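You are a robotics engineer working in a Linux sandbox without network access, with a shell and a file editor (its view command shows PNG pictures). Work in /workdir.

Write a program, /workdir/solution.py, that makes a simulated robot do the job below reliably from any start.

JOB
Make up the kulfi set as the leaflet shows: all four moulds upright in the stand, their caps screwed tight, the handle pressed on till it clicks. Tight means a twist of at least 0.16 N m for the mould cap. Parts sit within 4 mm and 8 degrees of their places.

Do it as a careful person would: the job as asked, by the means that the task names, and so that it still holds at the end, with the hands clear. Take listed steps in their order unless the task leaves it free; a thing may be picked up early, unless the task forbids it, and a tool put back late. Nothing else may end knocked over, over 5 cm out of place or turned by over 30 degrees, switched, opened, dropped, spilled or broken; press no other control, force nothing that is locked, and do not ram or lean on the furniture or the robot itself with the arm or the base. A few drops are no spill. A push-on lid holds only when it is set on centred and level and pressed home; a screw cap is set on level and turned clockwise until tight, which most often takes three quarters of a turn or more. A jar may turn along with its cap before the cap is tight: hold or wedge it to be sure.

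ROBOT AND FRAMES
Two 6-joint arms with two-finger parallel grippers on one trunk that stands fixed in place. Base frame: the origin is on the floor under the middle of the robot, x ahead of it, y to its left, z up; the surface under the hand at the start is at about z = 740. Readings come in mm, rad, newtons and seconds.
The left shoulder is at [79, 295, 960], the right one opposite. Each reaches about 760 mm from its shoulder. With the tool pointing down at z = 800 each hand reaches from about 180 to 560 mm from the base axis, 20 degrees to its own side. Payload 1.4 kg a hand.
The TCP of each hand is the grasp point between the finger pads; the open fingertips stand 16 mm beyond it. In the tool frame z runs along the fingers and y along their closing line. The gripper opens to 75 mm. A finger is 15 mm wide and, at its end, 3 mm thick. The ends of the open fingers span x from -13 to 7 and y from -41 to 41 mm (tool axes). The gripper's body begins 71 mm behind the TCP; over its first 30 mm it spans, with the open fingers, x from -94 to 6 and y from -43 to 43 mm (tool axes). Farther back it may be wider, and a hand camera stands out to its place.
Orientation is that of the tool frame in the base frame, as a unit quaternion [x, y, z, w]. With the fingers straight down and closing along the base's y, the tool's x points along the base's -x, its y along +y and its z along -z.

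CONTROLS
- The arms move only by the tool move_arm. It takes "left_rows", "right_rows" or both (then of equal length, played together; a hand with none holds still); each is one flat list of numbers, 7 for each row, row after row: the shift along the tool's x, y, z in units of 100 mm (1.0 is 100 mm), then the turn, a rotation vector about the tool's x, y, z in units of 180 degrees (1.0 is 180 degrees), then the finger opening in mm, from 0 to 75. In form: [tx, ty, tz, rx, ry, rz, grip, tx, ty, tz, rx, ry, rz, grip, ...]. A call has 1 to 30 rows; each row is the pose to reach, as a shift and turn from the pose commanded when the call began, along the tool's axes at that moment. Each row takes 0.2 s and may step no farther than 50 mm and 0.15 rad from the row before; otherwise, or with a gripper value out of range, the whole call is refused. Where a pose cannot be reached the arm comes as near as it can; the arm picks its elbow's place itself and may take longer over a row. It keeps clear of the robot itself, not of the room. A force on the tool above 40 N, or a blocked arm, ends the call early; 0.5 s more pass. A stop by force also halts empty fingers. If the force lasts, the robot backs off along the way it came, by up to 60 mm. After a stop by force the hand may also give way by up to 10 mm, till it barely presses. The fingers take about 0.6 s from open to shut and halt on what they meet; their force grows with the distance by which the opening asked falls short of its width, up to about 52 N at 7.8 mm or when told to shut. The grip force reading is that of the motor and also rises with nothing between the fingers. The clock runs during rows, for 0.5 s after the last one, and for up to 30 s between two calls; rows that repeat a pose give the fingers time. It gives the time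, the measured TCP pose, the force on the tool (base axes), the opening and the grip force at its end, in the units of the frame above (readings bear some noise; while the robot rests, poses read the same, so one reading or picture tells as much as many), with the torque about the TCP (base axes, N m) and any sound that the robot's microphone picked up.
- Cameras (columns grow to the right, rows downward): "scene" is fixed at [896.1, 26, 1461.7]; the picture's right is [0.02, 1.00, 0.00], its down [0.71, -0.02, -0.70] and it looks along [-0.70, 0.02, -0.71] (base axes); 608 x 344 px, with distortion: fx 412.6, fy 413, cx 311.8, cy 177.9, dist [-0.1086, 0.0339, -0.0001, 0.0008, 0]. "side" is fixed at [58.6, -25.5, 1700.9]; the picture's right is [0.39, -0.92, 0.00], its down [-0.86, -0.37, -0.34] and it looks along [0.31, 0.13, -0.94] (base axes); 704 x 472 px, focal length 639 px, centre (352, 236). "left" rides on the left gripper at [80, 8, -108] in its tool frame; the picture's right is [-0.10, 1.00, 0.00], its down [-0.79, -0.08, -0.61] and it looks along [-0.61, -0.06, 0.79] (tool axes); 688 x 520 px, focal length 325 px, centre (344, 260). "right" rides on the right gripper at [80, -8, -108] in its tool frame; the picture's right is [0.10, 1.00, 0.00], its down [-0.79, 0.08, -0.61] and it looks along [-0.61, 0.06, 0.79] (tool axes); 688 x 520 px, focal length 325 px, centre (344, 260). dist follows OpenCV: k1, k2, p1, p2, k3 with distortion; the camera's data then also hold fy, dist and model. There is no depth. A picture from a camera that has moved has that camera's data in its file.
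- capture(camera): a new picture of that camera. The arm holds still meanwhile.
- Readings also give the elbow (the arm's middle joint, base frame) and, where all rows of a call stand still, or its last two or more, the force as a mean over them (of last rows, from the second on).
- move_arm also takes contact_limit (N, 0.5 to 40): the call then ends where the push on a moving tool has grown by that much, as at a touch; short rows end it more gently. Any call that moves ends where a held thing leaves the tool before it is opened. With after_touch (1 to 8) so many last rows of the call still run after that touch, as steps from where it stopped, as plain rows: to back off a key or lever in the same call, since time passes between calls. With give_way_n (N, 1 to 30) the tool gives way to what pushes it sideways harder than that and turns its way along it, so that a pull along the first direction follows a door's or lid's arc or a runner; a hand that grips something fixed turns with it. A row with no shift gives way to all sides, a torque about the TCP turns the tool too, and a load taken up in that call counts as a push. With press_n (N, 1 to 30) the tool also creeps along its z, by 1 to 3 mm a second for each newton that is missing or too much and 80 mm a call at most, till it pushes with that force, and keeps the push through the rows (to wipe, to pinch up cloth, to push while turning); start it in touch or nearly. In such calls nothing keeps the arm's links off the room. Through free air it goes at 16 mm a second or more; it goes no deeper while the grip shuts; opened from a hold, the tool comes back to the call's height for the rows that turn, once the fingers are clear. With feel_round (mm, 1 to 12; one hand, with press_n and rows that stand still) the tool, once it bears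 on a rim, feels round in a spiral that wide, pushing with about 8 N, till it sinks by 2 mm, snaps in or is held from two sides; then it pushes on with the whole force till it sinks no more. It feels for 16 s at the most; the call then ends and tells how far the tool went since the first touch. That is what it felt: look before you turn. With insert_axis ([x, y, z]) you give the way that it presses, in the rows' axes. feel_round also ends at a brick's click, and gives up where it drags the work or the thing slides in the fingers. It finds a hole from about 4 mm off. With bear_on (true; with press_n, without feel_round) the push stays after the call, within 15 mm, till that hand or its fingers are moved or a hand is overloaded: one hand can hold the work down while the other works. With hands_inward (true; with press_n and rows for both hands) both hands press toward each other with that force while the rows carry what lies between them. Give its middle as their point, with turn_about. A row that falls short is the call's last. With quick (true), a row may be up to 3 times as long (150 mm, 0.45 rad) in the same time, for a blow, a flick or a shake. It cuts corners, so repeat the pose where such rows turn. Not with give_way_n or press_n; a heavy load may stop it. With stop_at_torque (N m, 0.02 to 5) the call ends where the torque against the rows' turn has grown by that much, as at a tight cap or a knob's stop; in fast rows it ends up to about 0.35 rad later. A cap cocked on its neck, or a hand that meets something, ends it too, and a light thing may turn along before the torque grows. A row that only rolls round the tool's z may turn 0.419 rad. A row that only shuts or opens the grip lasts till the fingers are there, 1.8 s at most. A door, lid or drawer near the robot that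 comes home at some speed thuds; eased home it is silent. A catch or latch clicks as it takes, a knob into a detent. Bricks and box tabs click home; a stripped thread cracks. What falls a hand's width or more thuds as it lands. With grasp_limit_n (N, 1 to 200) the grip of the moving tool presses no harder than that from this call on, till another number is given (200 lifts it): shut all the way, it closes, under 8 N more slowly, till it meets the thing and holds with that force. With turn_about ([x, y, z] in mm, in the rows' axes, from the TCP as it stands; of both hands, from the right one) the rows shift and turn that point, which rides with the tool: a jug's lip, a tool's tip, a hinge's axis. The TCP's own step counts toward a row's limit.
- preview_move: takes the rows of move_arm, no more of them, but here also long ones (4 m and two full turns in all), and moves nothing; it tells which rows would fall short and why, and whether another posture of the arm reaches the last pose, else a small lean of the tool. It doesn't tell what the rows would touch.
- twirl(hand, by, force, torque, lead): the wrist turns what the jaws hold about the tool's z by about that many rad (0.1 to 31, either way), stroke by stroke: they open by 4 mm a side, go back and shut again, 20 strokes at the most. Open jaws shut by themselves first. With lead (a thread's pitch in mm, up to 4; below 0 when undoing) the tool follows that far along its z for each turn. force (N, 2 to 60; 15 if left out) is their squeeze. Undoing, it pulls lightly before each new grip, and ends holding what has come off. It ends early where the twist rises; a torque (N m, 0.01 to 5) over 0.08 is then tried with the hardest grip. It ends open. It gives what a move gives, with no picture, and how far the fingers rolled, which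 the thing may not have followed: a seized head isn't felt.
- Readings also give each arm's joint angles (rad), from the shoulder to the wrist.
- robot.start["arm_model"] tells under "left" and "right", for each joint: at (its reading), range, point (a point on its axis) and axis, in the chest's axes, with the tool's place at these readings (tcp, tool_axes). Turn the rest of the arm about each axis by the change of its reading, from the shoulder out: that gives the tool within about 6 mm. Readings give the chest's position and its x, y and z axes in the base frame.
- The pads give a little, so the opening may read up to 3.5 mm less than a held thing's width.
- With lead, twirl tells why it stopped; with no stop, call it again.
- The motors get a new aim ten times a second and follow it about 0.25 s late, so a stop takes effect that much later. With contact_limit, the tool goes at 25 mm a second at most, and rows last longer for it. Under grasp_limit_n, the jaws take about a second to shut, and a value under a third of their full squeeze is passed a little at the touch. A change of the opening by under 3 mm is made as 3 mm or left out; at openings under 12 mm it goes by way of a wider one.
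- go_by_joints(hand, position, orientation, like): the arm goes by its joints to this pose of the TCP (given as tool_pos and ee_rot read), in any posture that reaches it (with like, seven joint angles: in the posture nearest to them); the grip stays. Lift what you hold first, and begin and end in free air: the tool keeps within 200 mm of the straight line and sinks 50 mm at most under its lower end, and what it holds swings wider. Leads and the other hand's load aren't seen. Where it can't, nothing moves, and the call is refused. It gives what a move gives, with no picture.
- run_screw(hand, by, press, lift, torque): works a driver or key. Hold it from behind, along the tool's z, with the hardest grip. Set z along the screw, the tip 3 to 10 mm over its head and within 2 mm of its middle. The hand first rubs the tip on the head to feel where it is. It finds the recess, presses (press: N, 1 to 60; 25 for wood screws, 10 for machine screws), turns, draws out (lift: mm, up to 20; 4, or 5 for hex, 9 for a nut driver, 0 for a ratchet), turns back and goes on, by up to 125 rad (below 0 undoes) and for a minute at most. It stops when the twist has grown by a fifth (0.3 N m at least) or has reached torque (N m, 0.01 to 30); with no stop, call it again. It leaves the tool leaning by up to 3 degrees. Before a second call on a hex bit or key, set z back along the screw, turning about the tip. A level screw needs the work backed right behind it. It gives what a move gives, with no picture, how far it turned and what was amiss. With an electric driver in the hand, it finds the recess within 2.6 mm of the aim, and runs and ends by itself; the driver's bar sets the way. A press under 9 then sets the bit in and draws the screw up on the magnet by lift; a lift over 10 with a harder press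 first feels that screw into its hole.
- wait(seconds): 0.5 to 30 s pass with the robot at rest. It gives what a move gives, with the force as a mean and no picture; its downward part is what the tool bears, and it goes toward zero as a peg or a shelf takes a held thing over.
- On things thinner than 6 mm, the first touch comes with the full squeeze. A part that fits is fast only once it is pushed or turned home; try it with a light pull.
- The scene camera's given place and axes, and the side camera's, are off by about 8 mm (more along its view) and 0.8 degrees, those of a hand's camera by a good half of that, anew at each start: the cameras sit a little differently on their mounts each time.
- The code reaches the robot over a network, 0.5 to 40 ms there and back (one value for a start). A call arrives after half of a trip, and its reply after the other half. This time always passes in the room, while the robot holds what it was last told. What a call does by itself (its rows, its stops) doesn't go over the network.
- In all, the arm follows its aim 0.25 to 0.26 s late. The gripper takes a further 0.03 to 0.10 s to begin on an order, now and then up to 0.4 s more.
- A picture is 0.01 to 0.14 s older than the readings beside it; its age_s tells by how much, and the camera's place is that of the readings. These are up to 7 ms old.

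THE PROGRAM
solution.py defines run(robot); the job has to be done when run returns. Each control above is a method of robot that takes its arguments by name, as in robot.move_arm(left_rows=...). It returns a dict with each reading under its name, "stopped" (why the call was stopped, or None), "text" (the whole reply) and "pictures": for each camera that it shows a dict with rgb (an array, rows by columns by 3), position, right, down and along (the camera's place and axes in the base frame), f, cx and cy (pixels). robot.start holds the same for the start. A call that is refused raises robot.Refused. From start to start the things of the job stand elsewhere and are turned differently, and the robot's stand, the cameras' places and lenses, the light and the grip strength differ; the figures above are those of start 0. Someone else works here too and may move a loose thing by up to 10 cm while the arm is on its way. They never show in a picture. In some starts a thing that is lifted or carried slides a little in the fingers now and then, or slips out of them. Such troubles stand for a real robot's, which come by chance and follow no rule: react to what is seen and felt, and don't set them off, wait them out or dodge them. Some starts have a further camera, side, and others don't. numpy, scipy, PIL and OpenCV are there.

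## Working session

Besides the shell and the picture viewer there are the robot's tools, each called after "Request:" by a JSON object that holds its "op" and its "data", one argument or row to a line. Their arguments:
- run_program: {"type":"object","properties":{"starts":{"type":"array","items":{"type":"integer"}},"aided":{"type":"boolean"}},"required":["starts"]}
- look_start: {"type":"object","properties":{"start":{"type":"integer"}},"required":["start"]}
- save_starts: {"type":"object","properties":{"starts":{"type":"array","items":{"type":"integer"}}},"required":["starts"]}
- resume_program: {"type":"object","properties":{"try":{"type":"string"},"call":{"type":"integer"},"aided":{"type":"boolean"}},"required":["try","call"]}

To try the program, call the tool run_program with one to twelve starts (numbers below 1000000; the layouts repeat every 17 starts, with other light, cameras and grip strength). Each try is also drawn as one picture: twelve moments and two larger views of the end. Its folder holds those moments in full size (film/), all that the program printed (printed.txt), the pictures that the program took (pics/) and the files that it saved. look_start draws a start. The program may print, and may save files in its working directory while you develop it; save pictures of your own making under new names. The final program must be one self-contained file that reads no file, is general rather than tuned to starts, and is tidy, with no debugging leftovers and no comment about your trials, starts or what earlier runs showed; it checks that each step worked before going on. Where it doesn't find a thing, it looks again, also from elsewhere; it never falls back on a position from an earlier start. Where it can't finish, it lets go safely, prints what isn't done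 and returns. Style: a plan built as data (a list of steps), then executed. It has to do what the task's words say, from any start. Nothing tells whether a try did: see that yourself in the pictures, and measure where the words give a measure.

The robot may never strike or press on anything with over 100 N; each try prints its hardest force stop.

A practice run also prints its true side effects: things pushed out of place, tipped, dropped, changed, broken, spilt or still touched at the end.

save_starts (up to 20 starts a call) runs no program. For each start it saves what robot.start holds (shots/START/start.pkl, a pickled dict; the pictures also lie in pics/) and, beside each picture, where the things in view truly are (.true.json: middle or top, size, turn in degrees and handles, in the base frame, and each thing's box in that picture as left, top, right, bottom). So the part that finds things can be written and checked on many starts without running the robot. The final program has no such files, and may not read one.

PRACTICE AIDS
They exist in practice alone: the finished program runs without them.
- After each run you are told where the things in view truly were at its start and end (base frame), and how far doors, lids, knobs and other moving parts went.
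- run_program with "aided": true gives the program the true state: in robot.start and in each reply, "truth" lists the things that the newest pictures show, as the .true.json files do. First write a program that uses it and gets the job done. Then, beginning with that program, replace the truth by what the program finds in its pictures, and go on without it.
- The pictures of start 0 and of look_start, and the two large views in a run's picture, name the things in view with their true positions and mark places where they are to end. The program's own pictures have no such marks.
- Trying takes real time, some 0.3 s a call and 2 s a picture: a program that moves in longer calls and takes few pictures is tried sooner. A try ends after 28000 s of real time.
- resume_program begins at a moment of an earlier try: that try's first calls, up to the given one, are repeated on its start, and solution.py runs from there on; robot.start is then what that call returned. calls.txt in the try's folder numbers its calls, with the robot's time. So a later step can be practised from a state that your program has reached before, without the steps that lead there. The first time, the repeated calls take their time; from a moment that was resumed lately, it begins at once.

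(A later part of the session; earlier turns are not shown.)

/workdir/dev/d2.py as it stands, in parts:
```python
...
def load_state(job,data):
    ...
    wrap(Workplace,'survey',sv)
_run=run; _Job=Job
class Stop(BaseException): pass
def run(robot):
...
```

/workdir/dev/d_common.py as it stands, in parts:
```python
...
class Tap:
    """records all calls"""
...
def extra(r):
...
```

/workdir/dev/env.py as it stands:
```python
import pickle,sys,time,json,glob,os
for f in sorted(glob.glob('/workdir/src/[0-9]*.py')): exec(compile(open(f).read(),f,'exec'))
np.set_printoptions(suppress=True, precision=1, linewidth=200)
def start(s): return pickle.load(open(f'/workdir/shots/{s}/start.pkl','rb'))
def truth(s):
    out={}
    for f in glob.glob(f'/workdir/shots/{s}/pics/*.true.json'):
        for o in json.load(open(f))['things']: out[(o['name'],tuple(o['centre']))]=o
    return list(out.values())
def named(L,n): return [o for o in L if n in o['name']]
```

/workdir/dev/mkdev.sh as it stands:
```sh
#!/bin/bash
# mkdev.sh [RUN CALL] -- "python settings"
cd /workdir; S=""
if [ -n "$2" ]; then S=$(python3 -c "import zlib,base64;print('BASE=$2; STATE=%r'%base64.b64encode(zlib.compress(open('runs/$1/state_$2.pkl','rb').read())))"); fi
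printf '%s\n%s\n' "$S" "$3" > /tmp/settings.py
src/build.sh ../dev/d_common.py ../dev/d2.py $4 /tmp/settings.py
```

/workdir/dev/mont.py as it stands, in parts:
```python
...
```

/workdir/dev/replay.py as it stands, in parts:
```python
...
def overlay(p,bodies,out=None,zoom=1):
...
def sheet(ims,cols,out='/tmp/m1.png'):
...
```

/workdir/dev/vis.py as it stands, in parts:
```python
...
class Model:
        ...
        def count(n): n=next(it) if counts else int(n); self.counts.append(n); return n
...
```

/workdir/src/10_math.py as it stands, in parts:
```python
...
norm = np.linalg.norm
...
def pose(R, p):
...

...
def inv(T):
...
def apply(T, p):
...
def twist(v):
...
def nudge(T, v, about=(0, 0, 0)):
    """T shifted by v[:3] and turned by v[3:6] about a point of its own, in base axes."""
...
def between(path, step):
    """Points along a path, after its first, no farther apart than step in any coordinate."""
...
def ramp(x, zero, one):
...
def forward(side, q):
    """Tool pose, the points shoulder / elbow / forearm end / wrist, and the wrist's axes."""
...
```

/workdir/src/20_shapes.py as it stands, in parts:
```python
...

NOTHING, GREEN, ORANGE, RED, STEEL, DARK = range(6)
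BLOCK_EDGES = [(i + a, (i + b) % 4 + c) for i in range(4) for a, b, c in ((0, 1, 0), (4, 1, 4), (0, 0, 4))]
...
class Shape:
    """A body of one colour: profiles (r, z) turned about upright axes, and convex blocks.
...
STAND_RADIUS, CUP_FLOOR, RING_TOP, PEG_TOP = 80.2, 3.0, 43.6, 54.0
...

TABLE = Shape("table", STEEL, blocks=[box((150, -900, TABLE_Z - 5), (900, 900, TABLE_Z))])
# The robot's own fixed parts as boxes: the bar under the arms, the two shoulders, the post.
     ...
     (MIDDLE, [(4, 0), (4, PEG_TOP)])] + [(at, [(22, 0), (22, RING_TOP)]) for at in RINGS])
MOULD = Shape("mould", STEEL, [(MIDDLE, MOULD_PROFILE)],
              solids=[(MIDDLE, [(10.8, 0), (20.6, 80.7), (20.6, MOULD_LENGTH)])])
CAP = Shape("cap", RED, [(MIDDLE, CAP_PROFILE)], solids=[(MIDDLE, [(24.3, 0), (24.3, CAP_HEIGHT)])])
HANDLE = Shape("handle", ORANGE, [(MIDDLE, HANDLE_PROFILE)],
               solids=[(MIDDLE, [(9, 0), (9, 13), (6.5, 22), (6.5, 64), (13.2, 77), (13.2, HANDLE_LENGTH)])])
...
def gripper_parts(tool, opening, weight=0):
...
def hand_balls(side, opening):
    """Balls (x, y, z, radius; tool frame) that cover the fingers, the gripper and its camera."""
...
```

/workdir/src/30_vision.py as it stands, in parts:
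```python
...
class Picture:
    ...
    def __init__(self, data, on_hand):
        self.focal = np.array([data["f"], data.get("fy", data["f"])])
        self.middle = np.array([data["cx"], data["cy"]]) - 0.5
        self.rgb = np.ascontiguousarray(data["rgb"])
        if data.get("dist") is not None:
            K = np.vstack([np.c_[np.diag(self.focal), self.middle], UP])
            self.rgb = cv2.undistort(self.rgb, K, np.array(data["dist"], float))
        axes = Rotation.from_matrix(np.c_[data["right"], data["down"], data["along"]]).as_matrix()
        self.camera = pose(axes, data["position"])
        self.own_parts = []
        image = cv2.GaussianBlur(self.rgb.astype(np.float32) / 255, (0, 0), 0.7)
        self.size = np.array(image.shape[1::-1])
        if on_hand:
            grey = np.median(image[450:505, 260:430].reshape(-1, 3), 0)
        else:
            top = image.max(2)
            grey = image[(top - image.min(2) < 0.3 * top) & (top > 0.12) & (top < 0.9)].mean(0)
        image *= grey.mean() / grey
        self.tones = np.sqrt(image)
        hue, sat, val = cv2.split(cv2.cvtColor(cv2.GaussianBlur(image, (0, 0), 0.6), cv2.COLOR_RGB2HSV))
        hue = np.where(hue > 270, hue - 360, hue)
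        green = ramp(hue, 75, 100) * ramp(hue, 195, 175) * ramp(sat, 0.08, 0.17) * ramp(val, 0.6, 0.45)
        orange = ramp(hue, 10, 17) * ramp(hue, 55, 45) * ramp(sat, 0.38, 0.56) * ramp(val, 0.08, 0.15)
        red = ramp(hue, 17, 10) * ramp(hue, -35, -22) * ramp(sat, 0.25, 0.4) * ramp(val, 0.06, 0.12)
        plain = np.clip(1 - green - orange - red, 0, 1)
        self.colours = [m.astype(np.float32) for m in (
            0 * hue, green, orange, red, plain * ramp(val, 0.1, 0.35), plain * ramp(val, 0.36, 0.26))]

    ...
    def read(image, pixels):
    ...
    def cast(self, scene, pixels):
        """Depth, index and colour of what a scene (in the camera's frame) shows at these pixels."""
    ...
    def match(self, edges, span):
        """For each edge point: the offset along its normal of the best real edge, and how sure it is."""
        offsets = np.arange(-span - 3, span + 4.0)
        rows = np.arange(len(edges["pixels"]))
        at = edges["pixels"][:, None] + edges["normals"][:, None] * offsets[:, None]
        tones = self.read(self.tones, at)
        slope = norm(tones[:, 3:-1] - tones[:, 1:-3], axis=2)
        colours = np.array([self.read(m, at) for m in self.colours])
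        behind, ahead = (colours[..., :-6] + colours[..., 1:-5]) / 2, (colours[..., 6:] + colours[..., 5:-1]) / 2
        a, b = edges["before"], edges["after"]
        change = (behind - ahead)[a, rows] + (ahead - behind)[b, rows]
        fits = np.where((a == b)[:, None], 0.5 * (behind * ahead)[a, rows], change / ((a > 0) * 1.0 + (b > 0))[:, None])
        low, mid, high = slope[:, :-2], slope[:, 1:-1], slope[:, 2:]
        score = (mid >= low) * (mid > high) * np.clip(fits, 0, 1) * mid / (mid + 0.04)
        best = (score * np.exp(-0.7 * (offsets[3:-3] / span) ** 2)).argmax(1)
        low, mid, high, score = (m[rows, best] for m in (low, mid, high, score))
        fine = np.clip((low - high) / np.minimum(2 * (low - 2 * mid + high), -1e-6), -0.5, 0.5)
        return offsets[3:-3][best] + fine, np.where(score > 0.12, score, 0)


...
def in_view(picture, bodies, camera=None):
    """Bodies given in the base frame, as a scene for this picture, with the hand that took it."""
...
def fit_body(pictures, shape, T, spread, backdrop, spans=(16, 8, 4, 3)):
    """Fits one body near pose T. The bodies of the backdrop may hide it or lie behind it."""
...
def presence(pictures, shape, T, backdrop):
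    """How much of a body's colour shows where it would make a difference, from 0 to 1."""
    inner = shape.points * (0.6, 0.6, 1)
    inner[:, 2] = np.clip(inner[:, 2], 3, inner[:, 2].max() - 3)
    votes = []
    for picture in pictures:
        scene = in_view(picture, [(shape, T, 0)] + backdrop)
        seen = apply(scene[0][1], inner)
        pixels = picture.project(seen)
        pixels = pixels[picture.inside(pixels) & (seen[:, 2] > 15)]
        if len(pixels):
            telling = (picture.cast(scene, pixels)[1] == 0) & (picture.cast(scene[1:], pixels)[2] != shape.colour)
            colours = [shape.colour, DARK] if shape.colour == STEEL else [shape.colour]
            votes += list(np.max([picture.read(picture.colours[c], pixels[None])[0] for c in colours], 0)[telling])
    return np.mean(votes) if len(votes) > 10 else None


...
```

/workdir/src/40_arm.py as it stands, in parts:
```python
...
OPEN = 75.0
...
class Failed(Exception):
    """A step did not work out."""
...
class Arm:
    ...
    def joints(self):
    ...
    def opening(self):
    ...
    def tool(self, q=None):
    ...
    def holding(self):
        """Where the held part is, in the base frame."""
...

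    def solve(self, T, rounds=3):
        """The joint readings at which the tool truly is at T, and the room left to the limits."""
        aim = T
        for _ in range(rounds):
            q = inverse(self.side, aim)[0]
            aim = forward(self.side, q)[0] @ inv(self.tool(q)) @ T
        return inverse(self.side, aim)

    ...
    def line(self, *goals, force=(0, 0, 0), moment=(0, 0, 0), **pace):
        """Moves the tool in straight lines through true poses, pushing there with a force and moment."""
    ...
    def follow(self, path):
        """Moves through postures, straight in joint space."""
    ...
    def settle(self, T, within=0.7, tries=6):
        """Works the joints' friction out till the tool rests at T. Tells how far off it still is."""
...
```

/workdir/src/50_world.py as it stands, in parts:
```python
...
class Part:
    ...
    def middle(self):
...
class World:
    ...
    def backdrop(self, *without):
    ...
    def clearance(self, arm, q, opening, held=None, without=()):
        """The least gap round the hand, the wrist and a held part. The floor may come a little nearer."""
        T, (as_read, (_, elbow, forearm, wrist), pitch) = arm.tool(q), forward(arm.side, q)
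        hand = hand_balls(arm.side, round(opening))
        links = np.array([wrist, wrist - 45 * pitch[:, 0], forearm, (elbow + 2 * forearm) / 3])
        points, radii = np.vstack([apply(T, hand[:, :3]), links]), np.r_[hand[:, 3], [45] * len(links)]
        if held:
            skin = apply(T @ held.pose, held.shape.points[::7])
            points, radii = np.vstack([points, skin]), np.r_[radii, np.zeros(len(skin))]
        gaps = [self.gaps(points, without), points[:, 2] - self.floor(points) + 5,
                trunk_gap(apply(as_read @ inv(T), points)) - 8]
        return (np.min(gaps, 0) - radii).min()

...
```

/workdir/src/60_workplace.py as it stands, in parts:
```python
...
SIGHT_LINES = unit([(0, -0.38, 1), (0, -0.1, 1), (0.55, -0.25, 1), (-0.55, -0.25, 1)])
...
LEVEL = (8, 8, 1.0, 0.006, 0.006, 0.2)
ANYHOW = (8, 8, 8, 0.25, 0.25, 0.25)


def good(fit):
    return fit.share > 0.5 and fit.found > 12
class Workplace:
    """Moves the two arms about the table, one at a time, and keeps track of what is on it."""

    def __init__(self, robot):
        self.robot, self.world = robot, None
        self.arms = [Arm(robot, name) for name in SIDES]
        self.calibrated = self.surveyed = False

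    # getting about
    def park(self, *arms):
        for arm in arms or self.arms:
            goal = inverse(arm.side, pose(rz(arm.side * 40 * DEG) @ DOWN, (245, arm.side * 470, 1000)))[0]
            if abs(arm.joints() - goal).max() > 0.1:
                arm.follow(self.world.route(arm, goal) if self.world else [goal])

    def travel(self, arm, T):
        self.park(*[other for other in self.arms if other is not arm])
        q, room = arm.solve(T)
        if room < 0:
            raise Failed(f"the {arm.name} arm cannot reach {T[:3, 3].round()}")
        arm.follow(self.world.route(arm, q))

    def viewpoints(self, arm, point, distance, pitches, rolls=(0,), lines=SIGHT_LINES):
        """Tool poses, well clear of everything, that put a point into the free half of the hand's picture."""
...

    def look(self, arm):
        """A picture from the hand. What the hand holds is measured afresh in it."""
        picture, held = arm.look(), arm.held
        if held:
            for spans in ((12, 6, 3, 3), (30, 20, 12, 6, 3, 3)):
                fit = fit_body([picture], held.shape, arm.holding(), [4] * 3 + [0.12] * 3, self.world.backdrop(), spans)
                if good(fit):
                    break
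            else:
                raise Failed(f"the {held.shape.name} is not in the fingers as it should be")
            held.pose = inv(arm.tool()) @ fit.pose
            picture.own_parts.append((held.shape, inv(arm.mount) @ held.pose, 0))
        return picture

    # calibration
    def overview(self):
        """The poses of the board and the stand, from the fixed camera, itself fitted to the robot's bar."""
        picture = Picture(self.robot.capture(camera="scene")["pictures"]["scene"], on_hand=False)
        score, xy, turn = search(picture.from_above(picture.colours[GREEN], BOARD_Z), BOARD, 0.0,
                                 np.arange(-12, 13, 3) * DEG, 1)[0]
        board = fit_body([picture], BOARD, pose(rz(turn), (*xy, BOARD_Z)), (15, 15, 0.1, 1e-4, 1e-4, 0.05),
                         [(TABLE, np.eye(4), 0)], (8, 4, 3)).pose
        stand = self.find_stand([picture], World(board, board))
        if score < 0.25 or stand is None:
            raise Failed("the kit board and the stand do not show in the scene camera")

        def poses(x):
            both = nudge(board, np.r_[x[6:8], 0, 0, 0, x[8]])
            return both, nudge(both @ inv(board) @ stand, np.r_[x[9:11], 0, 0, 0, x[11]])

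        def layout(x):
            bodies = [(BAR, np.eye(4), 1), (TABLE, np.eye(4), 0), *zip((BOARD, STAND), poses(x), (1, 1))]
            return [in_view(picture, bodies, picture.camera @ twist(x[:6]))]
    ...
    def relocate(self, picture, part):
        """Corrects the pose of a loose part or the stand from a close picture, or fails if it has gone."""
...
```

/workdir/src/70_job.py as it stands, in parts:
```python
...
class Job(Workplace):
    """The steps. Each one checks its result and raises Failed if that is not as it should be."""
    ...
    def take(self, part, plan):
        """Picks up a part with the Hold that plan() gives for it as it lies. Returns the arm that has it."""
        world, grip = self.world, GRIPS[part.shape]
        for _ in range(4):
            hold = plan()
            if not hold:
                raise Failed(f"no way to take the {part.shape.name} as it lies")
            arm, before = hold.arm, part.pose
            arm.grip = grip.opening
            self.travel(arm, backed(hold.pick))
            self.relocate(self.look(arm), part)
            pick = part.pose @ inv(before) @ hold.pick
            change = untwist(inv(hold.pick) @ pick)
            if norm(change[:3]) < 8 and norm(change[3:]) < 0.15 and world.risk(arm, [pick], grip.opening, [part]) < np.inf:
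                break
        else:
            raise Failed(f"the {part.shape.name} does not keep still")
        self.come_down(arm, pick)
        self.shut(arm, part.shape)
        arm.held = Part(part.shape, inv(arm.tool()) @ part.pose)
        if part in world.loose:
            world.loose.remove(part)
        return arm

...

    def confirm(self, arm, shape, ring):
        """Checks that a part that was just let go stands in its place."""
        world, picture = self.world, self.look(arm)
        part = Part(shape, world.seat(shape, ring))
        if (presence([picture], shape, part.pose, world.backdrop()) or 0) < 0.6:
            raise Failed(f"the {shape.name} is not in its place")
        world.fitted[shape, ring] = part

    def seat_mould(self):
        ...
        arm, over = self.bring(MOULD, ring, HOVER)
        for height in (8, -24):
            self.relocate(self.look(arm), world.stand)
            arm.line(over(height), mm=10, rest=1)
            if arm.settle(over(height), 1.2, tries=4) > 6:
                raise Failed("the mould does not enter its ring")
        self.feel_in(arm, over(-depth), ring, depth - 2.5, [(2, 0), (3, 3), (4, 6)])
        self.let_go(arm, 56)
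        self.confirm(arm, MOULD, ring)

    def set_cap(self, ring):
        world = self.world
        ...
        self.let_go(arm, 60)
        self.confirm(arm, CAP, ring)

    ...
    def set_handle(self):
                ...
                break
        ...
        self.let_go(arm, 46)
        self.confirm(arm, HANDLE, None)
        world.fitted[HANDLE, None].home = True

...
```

View /tmp/m1.png

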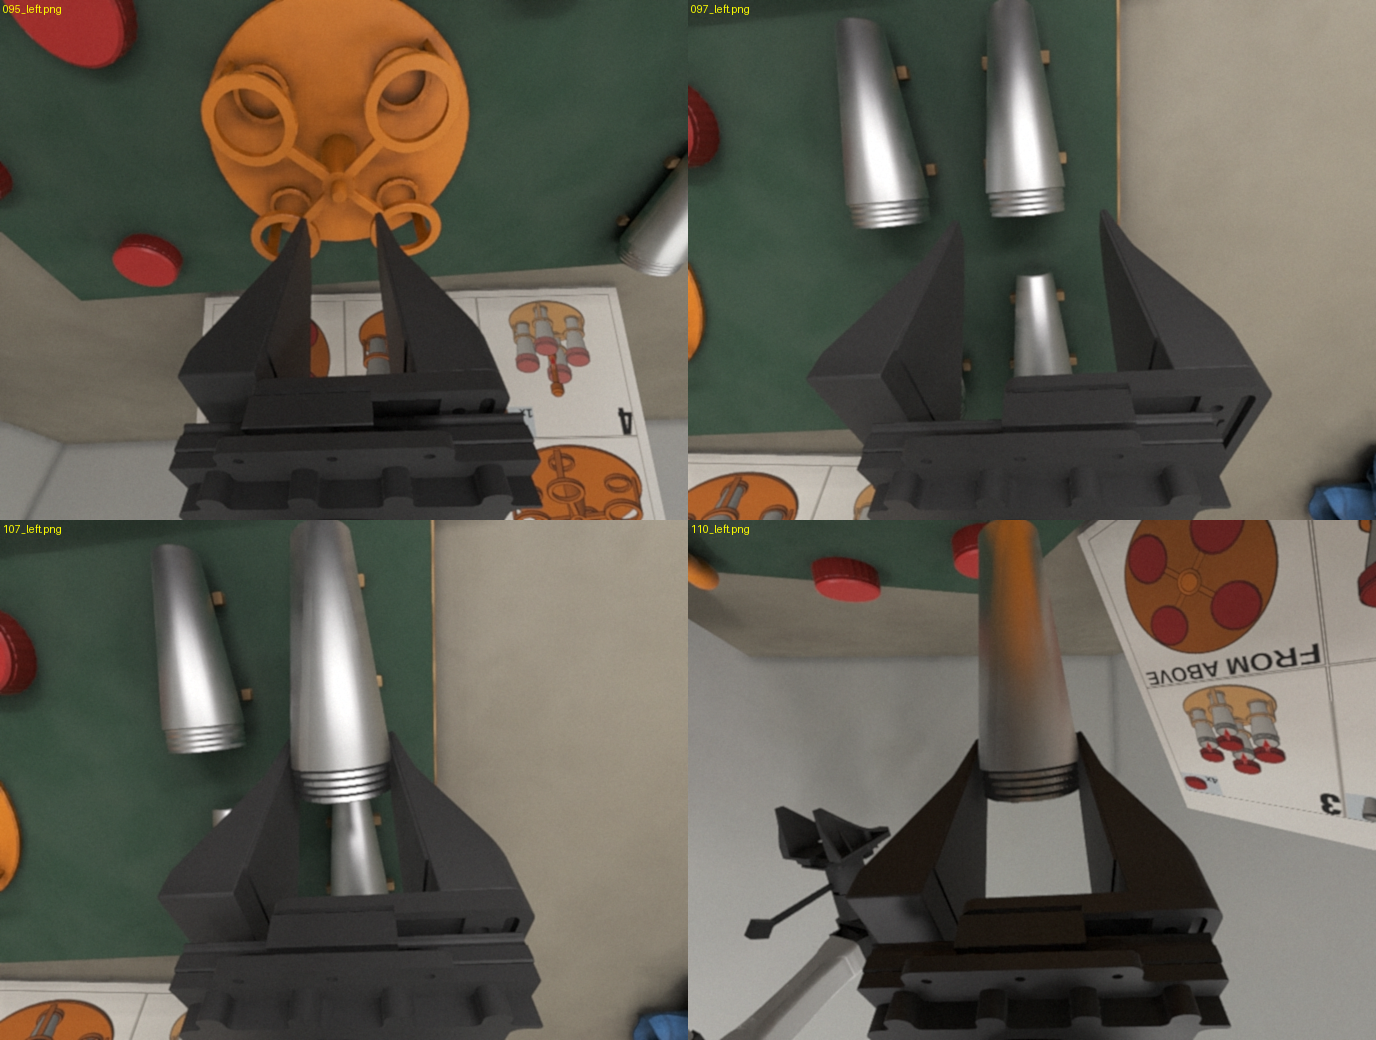

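```bash
cd /workdir
python3 - <<'E'
def sub(f,a,b,n=1):
    s=open(f).read(); assert s.count(a)>=1,(f,a); open(f,'w').write(s.replace(a,b,n))
sub('src/20_shapes.py','NOTHING, GREEN, ORANGE, RED, STEEL, DARK = range(6)','NOTHING, GREEN, ORANGE, RED, GREY, MIRROR, DARK = range(7)')
sub('src/20_shapes.py','Shape("table", STEEL','Shape("table", GREY')
sub('src/20_shapes.py','Shape("mould", STEEL','Shape("mould", MIRROR')
V='src/30_vision.py'
sub(V,'''        self.colours = [m.astype(np.float32) for m in (
            0 * hue, green, orange, red, plain * ramp(val, 0.1, 0.35), plain * ramp(val, 0.36, 0.26))]''',
'''        grey, dark = plain * ramp(val, 0.1, 0.35), plain * ramp(val, 0.36, 0.26)
        self.colours = [m.astype(np.float32) for m in (0 * hue, green, orange, red, grey, grey, dark)]''')
sub(V,'''            grey = np.median(image[450''','''            cast = np.median(image[450''')
sub(V,'''            grey = image[(top''','''            cast = image[(top''')
sub(V,'image *= grey.mean() / grey','image *= cast.mean() / cast')
sub(V,'''        low, mid, high = slope[:, :-2], slope[:, 1:-1], slope[:, 2:]
        score = (mid >= low) * (mid > high) * np.clip(fits, 0, 1) * mid / (mid + 0.04)''',
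'''        any_colour = 0.35 * ((a == MIRROR) | (b == MIRROR))[:, None]
        fits = any_colour + (1 - any_colour) * np.clip(fits, 0, 1)
        low, mid, high = slope[:, :-2], slope[:, 1:-1], slope[:, 2:]
        score = (mid >= low) * (mid > high) * fits * mid / (mid + 0.04)''')
sub(V,'[shape.colour, DARK] if shape.colour == STEEL','[shape.colour, DARK] if shape.colour == MIRROR')
E
grep -n STEEL src/*.py dev/d*.py dev/replay.py
cat > dev/off.py <<'E'
# offline: job state from a run + pictures from its log.  J=Off(run,state_call); p=J.pic(call)
exec(open('/workdir/dev/replay.py').read()); exec(open('/workdir/dev/d2.py').read().split('_run=run')[0])
class Off:
    def __init__(s,run,n,base=0,k=None,state_run=None):
        s.L=pickle.load(open(f'/workdir/runs/{run}/log.pkl','rb')); s.base=base
        class R: start=start(int(run.split('start')[1].split('_')[0])%17); Refused=Exception
        s.R=R; s.job=Job(Tap(R)); load_state(s.job,open(f'/workdir/runs/{state_run or run}/state_{n}.pkl','rb').read()); s.world=s.job.world
    def goto(s,call):
        for name,k,r in s.L[:call-s.base]:
            if name=='move_arm':
                for a in s.job.arms:
                    if f'{a.name}_rows' in k: a.reply=r
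    def pic(s,call):
        s.goto(call); name,k,r=s.L[call-1-s.base]; assert name=='capture',name
        arm=[a for a in s.job.arms if a.name==k['camera']][0]; s.R.capture=staticmethod(lambda **k: r); s.arm=arm; s.truth=r.get('truth'); return arm.look()
    def calls(s,a=0,b=None):
        for i,(name,k,r) in list(enumerate(s.L,1+s.base))[a and a-1-s.base:b and b-s.base]:
            if name=='capture': print(i,'capture',k['camera']); continue
            h='left' if 'left_rows' in k else 'right'; print(i,h,len(k[h+'_rows'])//7,'t',r['t'],r[h+'_tool_pos'],'F',r[h+'_ft_force'],'M',r[h+'_wrist_torque'],'g',r[h+'_grip_width'],*[l for l in extra(r) if 'stops so far' not in l])
E
cat > /tmp/t.py <<'E'
exec(open('/workdir/dev/off.py').read())
J=Off('018_start0',75); w=J.world
m=min((p for p in w.loose if p.shape is MOULD),key=lambda p:norm(p.middle()[:2]-(298,320)))
p=J.pic(77); J.job.relocate(p,m); print(m.middle()); ims=[overlay(p,[(MOULD,m.pose,1)]+w.backdrop(m))]
J.goto(84); a=J.arm; held=inv(a.tool())@m.pose; w.loose.remove(m); print(apply(held,MOULD.centre),np.degrees(held[:3,2]))
for c in (86,88):
    p=J.pic(c)
    for d in (np.zeros(6),np.r_[3,0,3,0,.1,0],np.r_[-3,0,2,0,-.15,0]):
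      for spans in ((12,6,3,3),(30,20,12,6,3,3)):
        f=fit_body([p],MOULD,a.tool()@nudge(held,d,(0,0,82)),[4]*3+[.12]*3,w.backdrop(),spans); h=inv(a.tool())@f.pose
        print(c,round(f.found),round(f.share,2),apply(h,MOULD.centre),np.degrees(h[:3,2]),'tip',f.pose[:3,3],apply(f.pose,MOULD.centre))
    print([ (o['centre'],o['tilt']) for o in J.truth if 'mould' in o['name'] and o['centre'][2]>790])
    ims.append(overlay(p,[(MOULD,f.pose,1)]+w.backdrop()))
sheet(ims,3)
E
python3 /tmp/t.py
```

```text
[295.4 322.1 769. ]
[29.4 -0.1 20.6] [-51.1   0.3 -26. ]
86 85 0.92 [30.8 -0.2 19.4] [-51.6   0.5 -24.9] tip [262.4 322.6 809.5] [310.4 322.5 814.4]
86 85 0.92 [30.8 -0.2 19.4] [-51.6   0.5 -24.9] tip [262.4 322.6 809.5] [310.4 322.5 814.4]
86 91 0.95 [32.3 -0.4 22.4] [-51.7   0.5 -24.8] tip [260.  322.5 807.3] [308.  322.4 812.1]
86 86 0.93 [30.9 -0.2 19.3] [-51.8   0.5 -24.5] tip [262.3 322.6 809.8] [310.3 322.5 814.4]
86 74 0.75 [23.4  1.  28.4] [-46.9  -0.3 -32.9] tip [267.8 324.4 790.7] [314.3 323.7 803.3]
86 73 0.74 [23.4  1.  28.4] [-46.9  -0.3 -33. ] tip [267.8 324.4 790.7] [314.3 323.7 803.3]
[([313.0, 321.0, 812.0], 83)]
88 93 0.94 [30.4 -0.2 20.2] [-51.1   0.5 -25.9] tip [412.8 -28.6 812.9] [412.5 -27.5 861.2]
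88 87 0.9 [31.8 -0.3 22.4] [-50.3   0.7 -27.3] tip [414.  -31.1 810.8] [413.1 -28.8 859. ]
88 85 0.88 [32.1 -0.3 22.4] [-51.    0.6 -26.1] tip [413.5 -29.9 810.5] [413.1 -28.7 858.8]
88 86 0.89 [32.1 -0.3 22.4] [-51.    0.6 -26.1] tip [413.4 -29.9 810.5] [413.1 -28.6 858.8]
88 56 0.55 [25.6  0.  26. ] [-44.5   0.6 -36.1] tip [421.8 -43.5 816.1] [416.4 -33.7 863. ]
88 69 0.67 [25.6 -2.1 26.7] [-45.6   2.8 -34.6] tip [417.8 -44.8 815.5] [414.9 -35.3 862.8]
[([412.0, -27.0, 861.0], 1)]
```

View /tmp/m1.png

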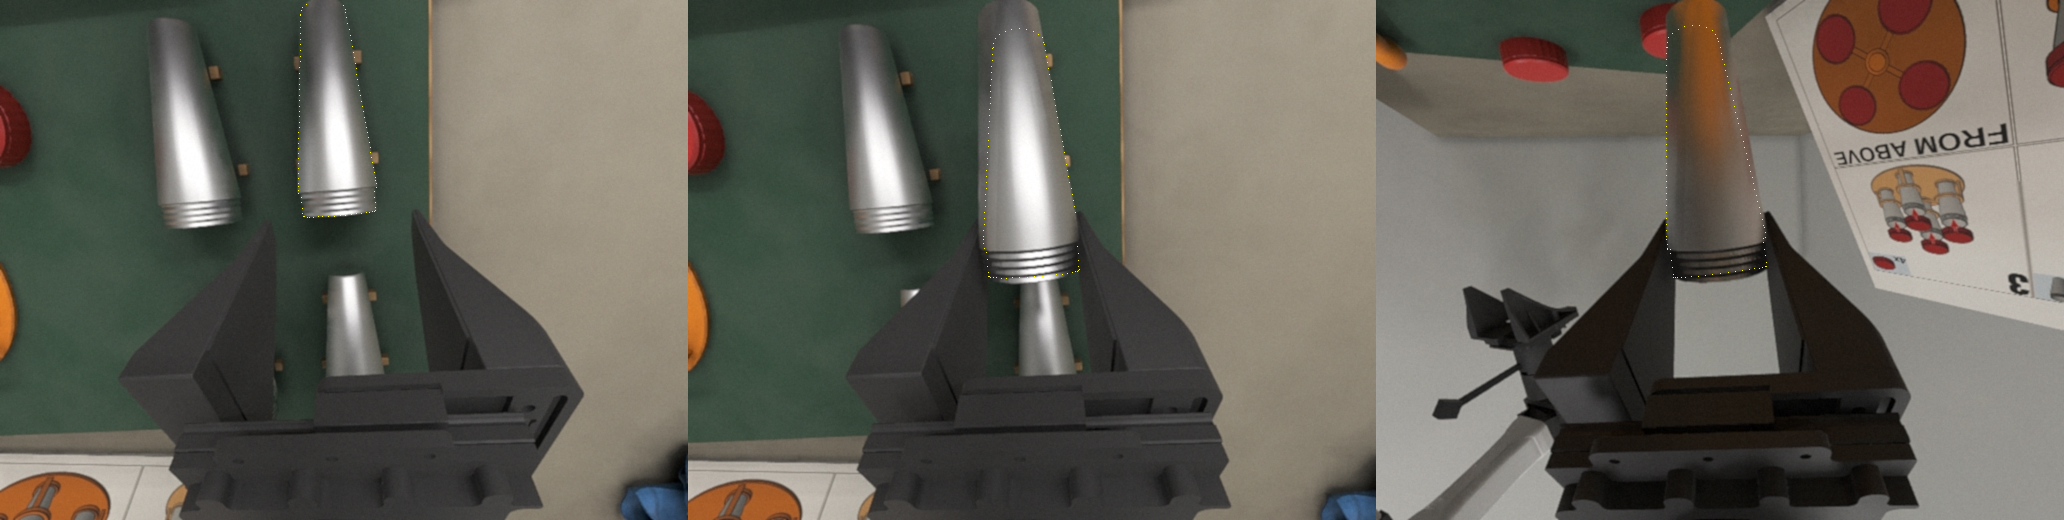

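```bash
cd /workdir && python3 - <<'E'
def sub(f,a,b,n=1):
    s=open(f).read(); assert s.count(a)>=1,(f,a); open(f,'w').write(s.replace(a,b,n))
A='src/40_arm.py'
sub(A,'''    def solve(self, T, rounds=3):''','''    def balls(self, q, opening):
        """Centres and radii of balls that cover the hand, the wrist and the forearm at these joints."""
        _, (_, elbow, forearm, wrist), pitch = forward(self.side, q)
        hand = hand_balls(self.side, round(opening))
        links = np.array([wrist, wrist - 45 * pitch[:, 0], *np.linspace(forearm, elbow, 4)])
        return np.vstack([apply(self.tool(q), hand[:, :3]), links]), np.r_[hand[:, 3], [45] * len(links)]

    def gap_to(self, other, q):
        """The gap between this arm at these joints and the other arm as it stands."""
        (here, radii), (there, others) = self.balls(q, OPEN), other.balls(other.joints(), OPEN)
        return (norm(here[:, None] - there, axis=2) - radii[:, None] - others).min()

    def solve(self, T, rounds=3):''')
W='src/50_world.py'
sub(W,'''        T, (as_read, (_, elbow, forearm, wrist), pitch) = arm.tool(q), forward(arm.side, q)
        hand = hand_balls(arm.side, round(opening))
        links = np.array([wrist, wrist - 45 * pitch[:, 0], forearm, (elbow + 2 * forearm) / 3])
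        points, radii = np.vstack([apply(T, hand[:, :3]), links]), np.r_[hand[:, 3], [45] * len(links)]
''','''        T, as_read, (points, radii) = arm.tool(q), forward(arm.side, q)[0], arm.balls(q, opening)
''')
F='src/60_workplace.py'
s=open(F).read(); a=s.index('    def look(self, arm):'); b=s.index('    # calibration')
s=s[:a]+'''    def look(self, arm):
        """A picture from the hand. What the hand holds is measured afresh in it, as it may have slid or swung."""
        picture, held = arm.look(), arm.held
        if held:
            fit_from = lambda slip: fit_body([picture], held.shape, arm.tool() @ twist(slip) @ held.pose,
                                             [4] * 3 + [0.12] * 3, self.world.backdrop(), (14, 8, 4, 3))
            fit = fit_from(np.zeros(6))
            if fit.share < 0.85:
                fit = max([fit, *map(fit_from, SLIPS)], key=lambda fit: fit.found)
            if not good(fit):
                raise Failed(f"the {held.shape.name} is not in the fingers as it should be")
            held.pose = inv(arm.tool()) @ fit.pose
            picture.own_parts.append((held.shape, inv(arm.mount) @ held.pose, 0))
        return picture

    def watch(self, worker):
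        """A picture of the stand from the other hand, which keeps clear of the working one."""
        arm, point = self.other(worker), apply(self.world.stand.pose, (0, 0, RING_TOP))
        views = itertools.chain(*(self.viewpoints(arm, point, distance, (30, 40, 20), lines=SIGHT_LINES[:1])
                                  for distance in (320, 380, 440)))
        for goal in (arm.solve(T)[0] for T in views):
            if all(arm.gap_to(worker, q) > 60 for q in between([arm.joints(), goal], 0.15)):
                break
        else:
            raise Failed(f"the {arm.name} arm has no room to watch")
        if abs(arm.joints() - goal).max() > 0.1:
            arm.follow([goal])
        picture, hand = arm.look(), gripper_parts(worker.tool(), worker.opening())
        picture.own_parts = in_view(picture, hand + ([(worker.held.shape, worker.holding(), 0)] if worker.held else []))
        return picture

'''+s[b:]
s=s.replace('''        self.park(*[other for other in self.arms if other is not arm])
''','''        self.park(self.other(arm))
''')
s=s.replace('''    # getting about
''','''    def other(self, arm):
        return self.arms[arm is self.arms[0]]

    # getting about
''',1)
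s=s.replace('''ANYHOW = (8, 8, 8, 0.25, 0.25, 0.25)
''','''ANYHOW = (8, 8, 8, 0.25, 0.25, 0.25)
SLIPS = np.array([(0, 0, 0, 0, a, 0) for a in (0.12, -0.12, 0.27, -0.27)]
                 + [(x, 0, z, 0, 0, 0) for x, z in ((6, 0), (-6, 0), (0, 6), (0, -6))])
''')
open(F,'w').write(s)
Jb='src/70_job.py'
sub(Jb,'''    def confirm(self, arm, shape, ring):
        """Checks that a part that was just let go stands in its place."""
        world, picture = self.world, self.look(arm)
''','''    def confirm(self, picture, shape, ring):
        """Checks that a part that was just let go stands in its place."""
        world = self.world
''')
sub(Jb,'''        for height in (8, -24):
            self.relocate(self.look(arm), world.stand)
''','''        self.look(arm)
        self.relocate(self.watch(arm), world.stand)
        for height in (8, -24):
''')
sub(Jb,'self.confirm(arm, MOULD, ring)','self.confirm(self.watch(arm), MOULD, ring)')
sub(Jb,'self.confirm(arm, CAP, ring)','self.confirm(self.look(arm), CAP, ring)')
sub(Jb,'self.confirm(arm, HANDLE, None)','self.confirm(self.watch(arm), HANDLE, None)')
sub(Jb,'''        self.relocate(self.look(arm), world.stand)
        arm.line(over(5), mm=10, rest=1)
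        arm.settle(over(5), 0.6)
        self.relocate(self.look(arm), world.stand)
        arm.line(over(3), rest=1)
''','''        self.look(arm)
        self.relocate(self.watch(arm), world.stand)
        arm.line(over(3), mm=10, rest=1)
''')
E
sed -i 's/^_run=run; _Job=Job/_presence=presence\ndef presence(*a):\n    v=_presence(*a)\n    if VERBOSE: print("       presence",a[1].name,v)\n    return v\n_run=run; _Job=Job/' dev/d2.py
dev/mkdev.sh 018_start0 75 "STOP_ON_FAIL=True"; sed -n 72,78p runs/018_start0/calls.txt | cut -c1-150
```

```text
72 159.5 s move_arm
73 160.8 s move_arm
74 162.0 s move_arm
75 162.0 s capture
76 165.6 s move_arm
77 165.6 s capture
78 166.6 s move_arm
```

Request:
{"op": "resume_program", "data": {
  "try": "018_start0",
  "call": 75,
  "aided": true
}}

```text
start 0: the program ran to its end; ended at 352 s after 124 calls; force stops 0; side effects: none; picture: runs/019_start0/film.png
truly, at the start (base frame, mm): kulfi mould middle [298.0, 245.0, 768.0], turned -90.0 degrees; kulfi mould middle [298.0, 320.0, 768.0], turned -90.0 degrees; kulfi mould middle [433.0, 245.0, 768.0], turned -90.0 degrees; kulfi mould middle [433.0, 320.0, 768.0], turned -90.0 degrees; mould cap middle [282.0, 121.0, 760.0], turned 65.0 degrees; mould cap middle [363.0, -234.0, 760.0], turned -110.0 degrees; mould cap middle [456.0, -157.0, 760.0], turned 74.0 degrees; mould cap middle [289.0, -102.0, 760.0], turned 138.0 degrees; stand handle middle [266.0, -197.0, 763.0], turned -87.0 degrees; green kit board middle [365.0, 55.0, 750.0], turned -90.0 degrees; kulfi stand middle [415.0, 55.0, 779.0], turned -90.0 degrees; kulfi set leaflet middle [640.0, 60.0, 873.0], turned -94.0 degrees
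truly, at the end (base frame, mm): kulfi mould middle [408.0, 53.0, 804.0], turned -107.0 degrees; kulfi mould middle [407.0, -23.0, 804.0], turned -151.0 degrees; kulfi mould middle [331.0, -21.0, 804.0], turned -165.0 degrees; kulfi mould middle [332.0, 55.0, 804.0], turned -178.0 degrees; mould cap middle [282.0, 121.0, 760.0], turned 65.0 degrees; mould cap middle [363.0, -234.0, 760.0], turned -110.0 degrees; mould cap middle [456.0, -157.0, 760.0], turned 74.0 degrees; mould cap middle [289.0, -102.0, 760.0], turned 138.0 degrees; stand handle middle [267.0, -197.0, 764.0], turned -19.0 degrees; kulfi stand middle [369.0, 16.0, 779.0], turned -91.0 degrees; green kit board middle [365.0, 55.0, 750.0], turned -90.0 degrees; kulfi set leaflet middle [640.0, 60.0, 873.0], turned -94.0 degrees
8.0] tilt 83 off [-2.2  2.3  0.7]
     #142 settle 0.7 [338.9 246.2 799.1] trim [-0.1 11.  -5.6 -2.3 -3.6 -8.8]
     #146 settle 1.5 [331.4 246.2 778.5] trim [ 2.1 -2.2  1.7 -4.  -4.4  5.1]
     #147 shut mould left 40.7 [331.3 245.3 777.5] z [-30.7  -0.2 -84.6]
     #149 held mould [312.1 243.6 813.7] tilt 83.5 dir -0 | true [314.0, 241.0, 812.0] tilt 83 off [-1.9  2.6  1.7] in tool [30.3  0.3 19.9] [-51.4  -0.4 -25.4]
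     #151 held mould [333.7 -22.2 857.9] tilt 2.9 dir -61 | true [332.0, -22.0, 858.0] tilt 3 off [ 1.7 -0.2 -0.1] in tool [31.5  0.2 18.3] [-52.6  -0.2 -22.7]
     #153 seen stand [369.7  16.  779.1] tilt 0.3 dir 64 | true [371.0, 14.0, 779.0] tilt 0 off [-1.3  2.   0.1]
     #155 settle 1.2 [331.2 -18.3 887.4] trim [ -3.7   0.   10.8 -17.5  -5.4   7. ]
     #158 settle 0.8 [331.2 -18.3 855.4] trim [ -4.9  -0.4   7.4 -13.4   1.    3.7]
     #159 sunk 39.3 F [-1.6 -0.7  3.6] tilt 0.5
       presence mould 0.9065022
#164 == stand mould 4 upright  (real 179, busy 174, t None)
     #167 seen mould [432.7 323.8 768.6] tilt 83.0 dir 0 | true [433.0, 320.0, 769.0] tilt 83 off [-0.3  3.8 -0.4]
     #169 settle 1.0 [470.1 323.9 800.5] trim [ -3.3   9.8 -11.2   7.3  -0.2  -1.5]
     #171 settle 0.4 [467.  323.9 778.7] trim [-2.9 10.4 -3.4  2.2 -0.4 -1.1]
     #172 shut mould left 40.7 [466.6 324.  777.6] z [-13.1  -0.  -89. ]
     #174 held mould [436.5 324.3 811.4] tilt 84.6 dir 0 | true [438.0, 321.0, 809.0] tilt 84 off [-1.5  3.3  2.4] in tool [33.6 -0.  12.8] [-55.4   0.3 -14.5]
     #176 held mould [332.2  55.4 858.8] tilt 2.0 dir 92 | true [332.0, 55.0, 858.0] tilt 0 off [0.2 0.4 0.8] in tool [33.6 -0.1 12.5] [-55.    0.5 -16.1]
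     #178 seen stand [369.2  16.9 779.2] tilt 0.3 dir 53 | true [369.0, 16.0, 779.0] tilt 0 off [0.2 0.9 0.2]
     #181 settle 1.0 [331.5  58.4 886.9] trim [  0.4   9.5  -1.6 -12.4  -7.8  -0.1]
     #184 settle 0.7 [331.5  58.4 854.9] trim [  0.4  -0.9   1.9 -12.7  -0.9   9.3]
     #185 sunk 38.8 F [0.3 1.  3.8] tilt 0.5
       presence mould 0.8696499
#189 == set cap 1 on  (real 229, busy 224, t None)
     #192 seen cap [ 289.2 -101.3  760.5] tilt 0.0 dir 77 | true [289.0, -102.0, 760.0] tilt 0 off [0.2 0.7 0.5]
     #195 settle 0.8 [ 289.2 -101.3  792.9] trim [-3.   7.9 -8.   4.   7.  -0.9]
     #199 settle 5.2 [ 289.2 -101.3  770.9] trim [  1.    2.7 -10.6   6.2   0.7  -0.3]
#199 FAILED at ['set_cap', 'bring', 'fetch', 'take', 'come_down']
<run_path>.Failed: the fingers came down on something
end real 246 calls 124
```

```bash
cd /workdir && cat > dev/calls.py <<'E'
# calls.py RUN BASE FROM TO
import sys,pickle
run,base,a,b=sys.argv[1],*map(int,sys.argv[2:5])
L=pickle.load(open(f'/workdir/runs/{run}/log.pkl','rb'))
for i,(name,k,r) in enumerate(L,1+base):
    if a<=i<=b:
        if name=='capture': print(i,'capture',k['camera']); continue
        h='left' if 'left_rows' in k else 'right'; R=k[h+'_rows']
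        print(i,h[0],len(R)//7,'last',[round(v*100,1) for v in R[-7:-4]],[round(v*180,1) for v in R[-4:-1]],R[-1],'t',r['t'],r[h+'_tool_pos'],'F',r[h+'_ft_force'],'M',r[h+'_wrist_torque'],'g',r[h+'_grip_width'],*[l for l in r['text'].split('\n') if not l.startswith(('left_','right_','t:','chest','left joints','right joints','stops so far'))])
E
python3 dev/calls.py 019_start0 75 190 199; head -40 runs/019_start0/printed.txt | cut -c1-200; python3 dev/mont.py 2 1 $(ls runs/019_start0/pics/*.png | tail -4)
```

```text
190 r 18 last [265.6, -251.9, -208.4] [25.5, 28.9, 85.4] 75.0 t 339.5 [245.0, -469.8, 1000.1] F [-0.9, 0.2, -0.7] M [-0.02, -0.04, 0.0] g 75.1
191 l 22 last [-0.9, -50.7, 226.3] [2.2, 72.2, -3.2] 64.0 t 345.3 [275.4, -120.6, 823.6] F [-3.4, 7.8, -0.6] M [-0.05, 0.0, -0.06] g 63.7
192 capture left
193 l 2 last [3.1, 1.3, 20.9] [0.0, 0.0, 0.0] 64.0 t 346.3 [276.8, -121.5, 806.2] F [0.7, -0.7, 0.9] M [0.03, 0.01, 0.01] g 63.7
194 l 2 last [2.3, 1.4, 3.8] [-0.1, 0.4, -0.1] 64.0 t 347.2 [276.9, -118.8, 800.0] F [-2.4, 2.7, -0.1] M [-0.05, 0.04, 0.0] g 63.7
195 l 2 last [-1.1, 1.1, -2.4] [-0.2, -0.1, -0.1] 64.0 t 348.1 [278.0, -120.0, 801.0] F [-4.5, 9.1, -0.1] M [-0.08, 0.05, 0.03] g 63.7
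196 l 4 last [1.6, 0.4, 22.0] [0.0, 0.0, -0.0] 64.0 t 349.4 [279.5, -121.4, 783.0] F [2.0, -3.9, 1.1] M [0.01, 0.05, 0.04] g 63.7
197 l 2 last [0.7, -3.2, 3.1] [0.4, 0.1, 0.2] 64.0 t 350.4 [276.9, -119.9, 778.0] F [4.6, -10.9, 0.6] M [0.09, 0.1, 0.05] g 63.5
198 l 2 last [-0.1, 2.0, -2.5] [-0.1, -0.0, -0.6] 64.0 t 351.3 [278.0, -118.4, 777.6] F [-1.9, 2.6, -1.1] M [0.02, -0.03, 0.0] g 63.7
199 l 2 last [-3.2, -1.1, -3.3] [-0.1, -0.5, 0.6] 64.0 t 352.2 [279.0, -122.5, 784.1] F [2.2, -5.2, -0.9] M [0.03, 0.01, 0.01] g 63.7
#75 == stand mould 1 upright  (real 0, busy 0, t 0)
     #77 seen mould [295.6 322.3 769. ] tilt 83.0 dir 0 | true [298.0, 320.0, 768.0] tilt 83 off [-2.4  2.3  1. ]
     #79 settle 0.3 [338.7 322.5 799.5] trim [-0.2  6.2  1.2 -3.7 -3.6  3.7]
     #80 settle 0.7 [331.2 322.5 778.8] trim [-0.2  6.2  1.2 -3.7 -3.6  3.7]
     #81 shut mould left 40.7 [331.2 322.1 778.3] z [-30.9  -0.4 -84.5]
     #83 held mould [309.8 322.3 811.4] tilt 84.7 dir 0 | true [313.0, 321.0, 809.0] tilt 84 off [-3.2  1.3  2.4] in tool [31.6  0.1 19.9] [-51.6  -0.  -24.8]
     #85 held mould [413.4 -26.3 859.4] tilt 0.9 dir 114 | true [413.0, -26.0, 860.0] tilt 1 off [ 0.4 -0.3 -0.6] in tool [31.3  0.1 20.8] [-51.3  -0.  -25.5]
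     #87 seen stand [373.3  12.7 779.2] tilt 0.1 dir 59 | true [374.0, 11.0, 779.0] tilt 0 off [-0.7  1.7  0.2]
     #89 settle 0.7 [409.4 -21.2 888.5] trim [ 3.   3.7  1.1 -3.   1.9 -6. ]
     #90 settle 0.9 [409.4 -21.2 856.5] trim [ 3.   3.7  1.1 -3.   1.9 -6. ]
     #91 sunk 39.6 F [0.5 0.3 4.6] tilt 0.2
       presence mould 0.875783
#96 == stand mould 2 upright  (real 46, busy 45, t None)
     #99 seen mould [296.2 247.8 768.7] tilt 83.0 dir -0 | true [298.0, 245.0, 768.0] tilt 83 off [-1.8  2.8  0.7]
     #100 settle 1.4 [339.3 247.8 799.1] trim [0. 0. 0. 0. 0. 0.]
     #102 settle 1.0 [331.8 247.8 778.5] trim [ 0.1  8.4 -5.  -2.1  1.   1.3]
     #103 shut mould left 40.7 [332.9 247.8 777.5] z [-30.6   0.1 -84.6]
     #105 held mould [311.2 246.5 810.6] tilt 84.5 dir 0 | true [313.0, 244.0, 809.0] tilt 84 off [-1.8  2.5  1.6] in tool [32.6 -0.1 20.1] [-51.6   0.3 -24.8]
     #107 held mould [410.2  51.2 858. ] tilt 0.9 dir 147 | true [409.0, 50.0, 858.0] tilt 1 off [1.2 1.2 0. ] in tool [33.2 -0.1 19.9] [-51.2   0.4 -25.7]
     #109 seen stand [372.3  14.7 779. ] tilt 0.2 dir 69 | true [372.0, 14.0, 779.0] tilt 0 off [ 0.3  0.7 -0. ]
     #111 settle 0.4 [407.5  54.1 889.3] trim [-2.8  4.3 -7.  -6.1 -2.2  2.1]
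     #113 settle 1.1 [407.5  54.1 857.3] trim [ 2.1  5.3 -1.6 -5.7  6.   5.5]
     #114 sunk 39.2 F [-0.5  0.8  3.9] tilt 0.2
       presence mould 0.85505587
#119 == stand mould 3 upright  (real 96, busy 94, t None)
     #122 seen mould [433.  247.8 768.7] tilt 83.0 dir 0 | true [433.0, 245.0, 769.0] tilt 83 off [ 0.   2.8 -0.3]
     #124 settle 1.3 [466.5 247.9 800.8] trim [-4.9  8.8 -0.5 -2.  -1.1 -1. ]
     #126 settle 0.4 [466.5 247.9 778.8] trim [-0.8  2.5  3.7 -3.1 -2.2 -1.4]
     #127 shut mould left 40.7 [466.  247.6 776.6] z [ -0.   -0.1 -90. ]
     #129 held mould [432.  247.5 813.5] tilt 83.2 dir 1 | true [433.0, 245.0, 812.0] tilt 84 off [-1.   2.5  1.5] in tool [31.7 -0.2  7.4] [-56.8   0.5  -7.3]
     #131 held mould [297.4 245.8 803.3] tilt 83.8 dir -0 | true [299.0, 245.0, 803.0] tilt 84 off [-1.6  0.8  0.3] in tool [31.4 -0.2  7.2] [-56.9   0.4  -6.9]
     #133 settle 0.6 [328.5 245.3 787.6] trim [ 0.5  7.   4.3 -8.1  0.5  4. ]
     #138 seen mould [296.9 246.3 768.7] tilt 83.0 dir 0 | true [298.0, 244.0, 768.0] tilt 83 off [-1.1  2.3  0.7]
     #140 seen mould [295.8 246.3 768.7] tilt 83.0 dir -0 | true [298.0, 244.0, 768.0] tilt 83 off [-2.2  2.3  0.7]
     #142 settle 0.7 [338.9 246.2 799.1] trim [-0.1 11.  -5.6 -2.3 -3.6 -8.8]
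     #146 settle 1.5 [331.4 246.2 778.5] trim [ 2.1 -2.2  1.7 -4.  -4.4  5.1]
     #147 shut mould left 40.7 [331.3 245.3 777.5] z [-30.7  -0.2 -84.6]
     #149 held mould [312.1 243.6 813.7] tilt 83.5 dir -0 | true [314.0, 241.0, 812.0] tilt 83 off [-1.9  2.6  1.7] in tool [30.3  0.3 19.9] [-51.4  -0.4 -25.4]
     #151 held mould [333.7 -22.2 857.9] tilt 2.9 dir -61 | true [332.0, -22.0, 858.0] tilt 3 off [ 1.7 -0.2 -0.1] in tool [31.5  0.2 18.3] [-52.6  -0.2 -22.7]
     #153 seen stand [369.7  16.  779.1] tilt 0.3 dir 64 | true [371.0, 14.0, 779.0] tilt 0 off [-1.3  2.   0.1]
```

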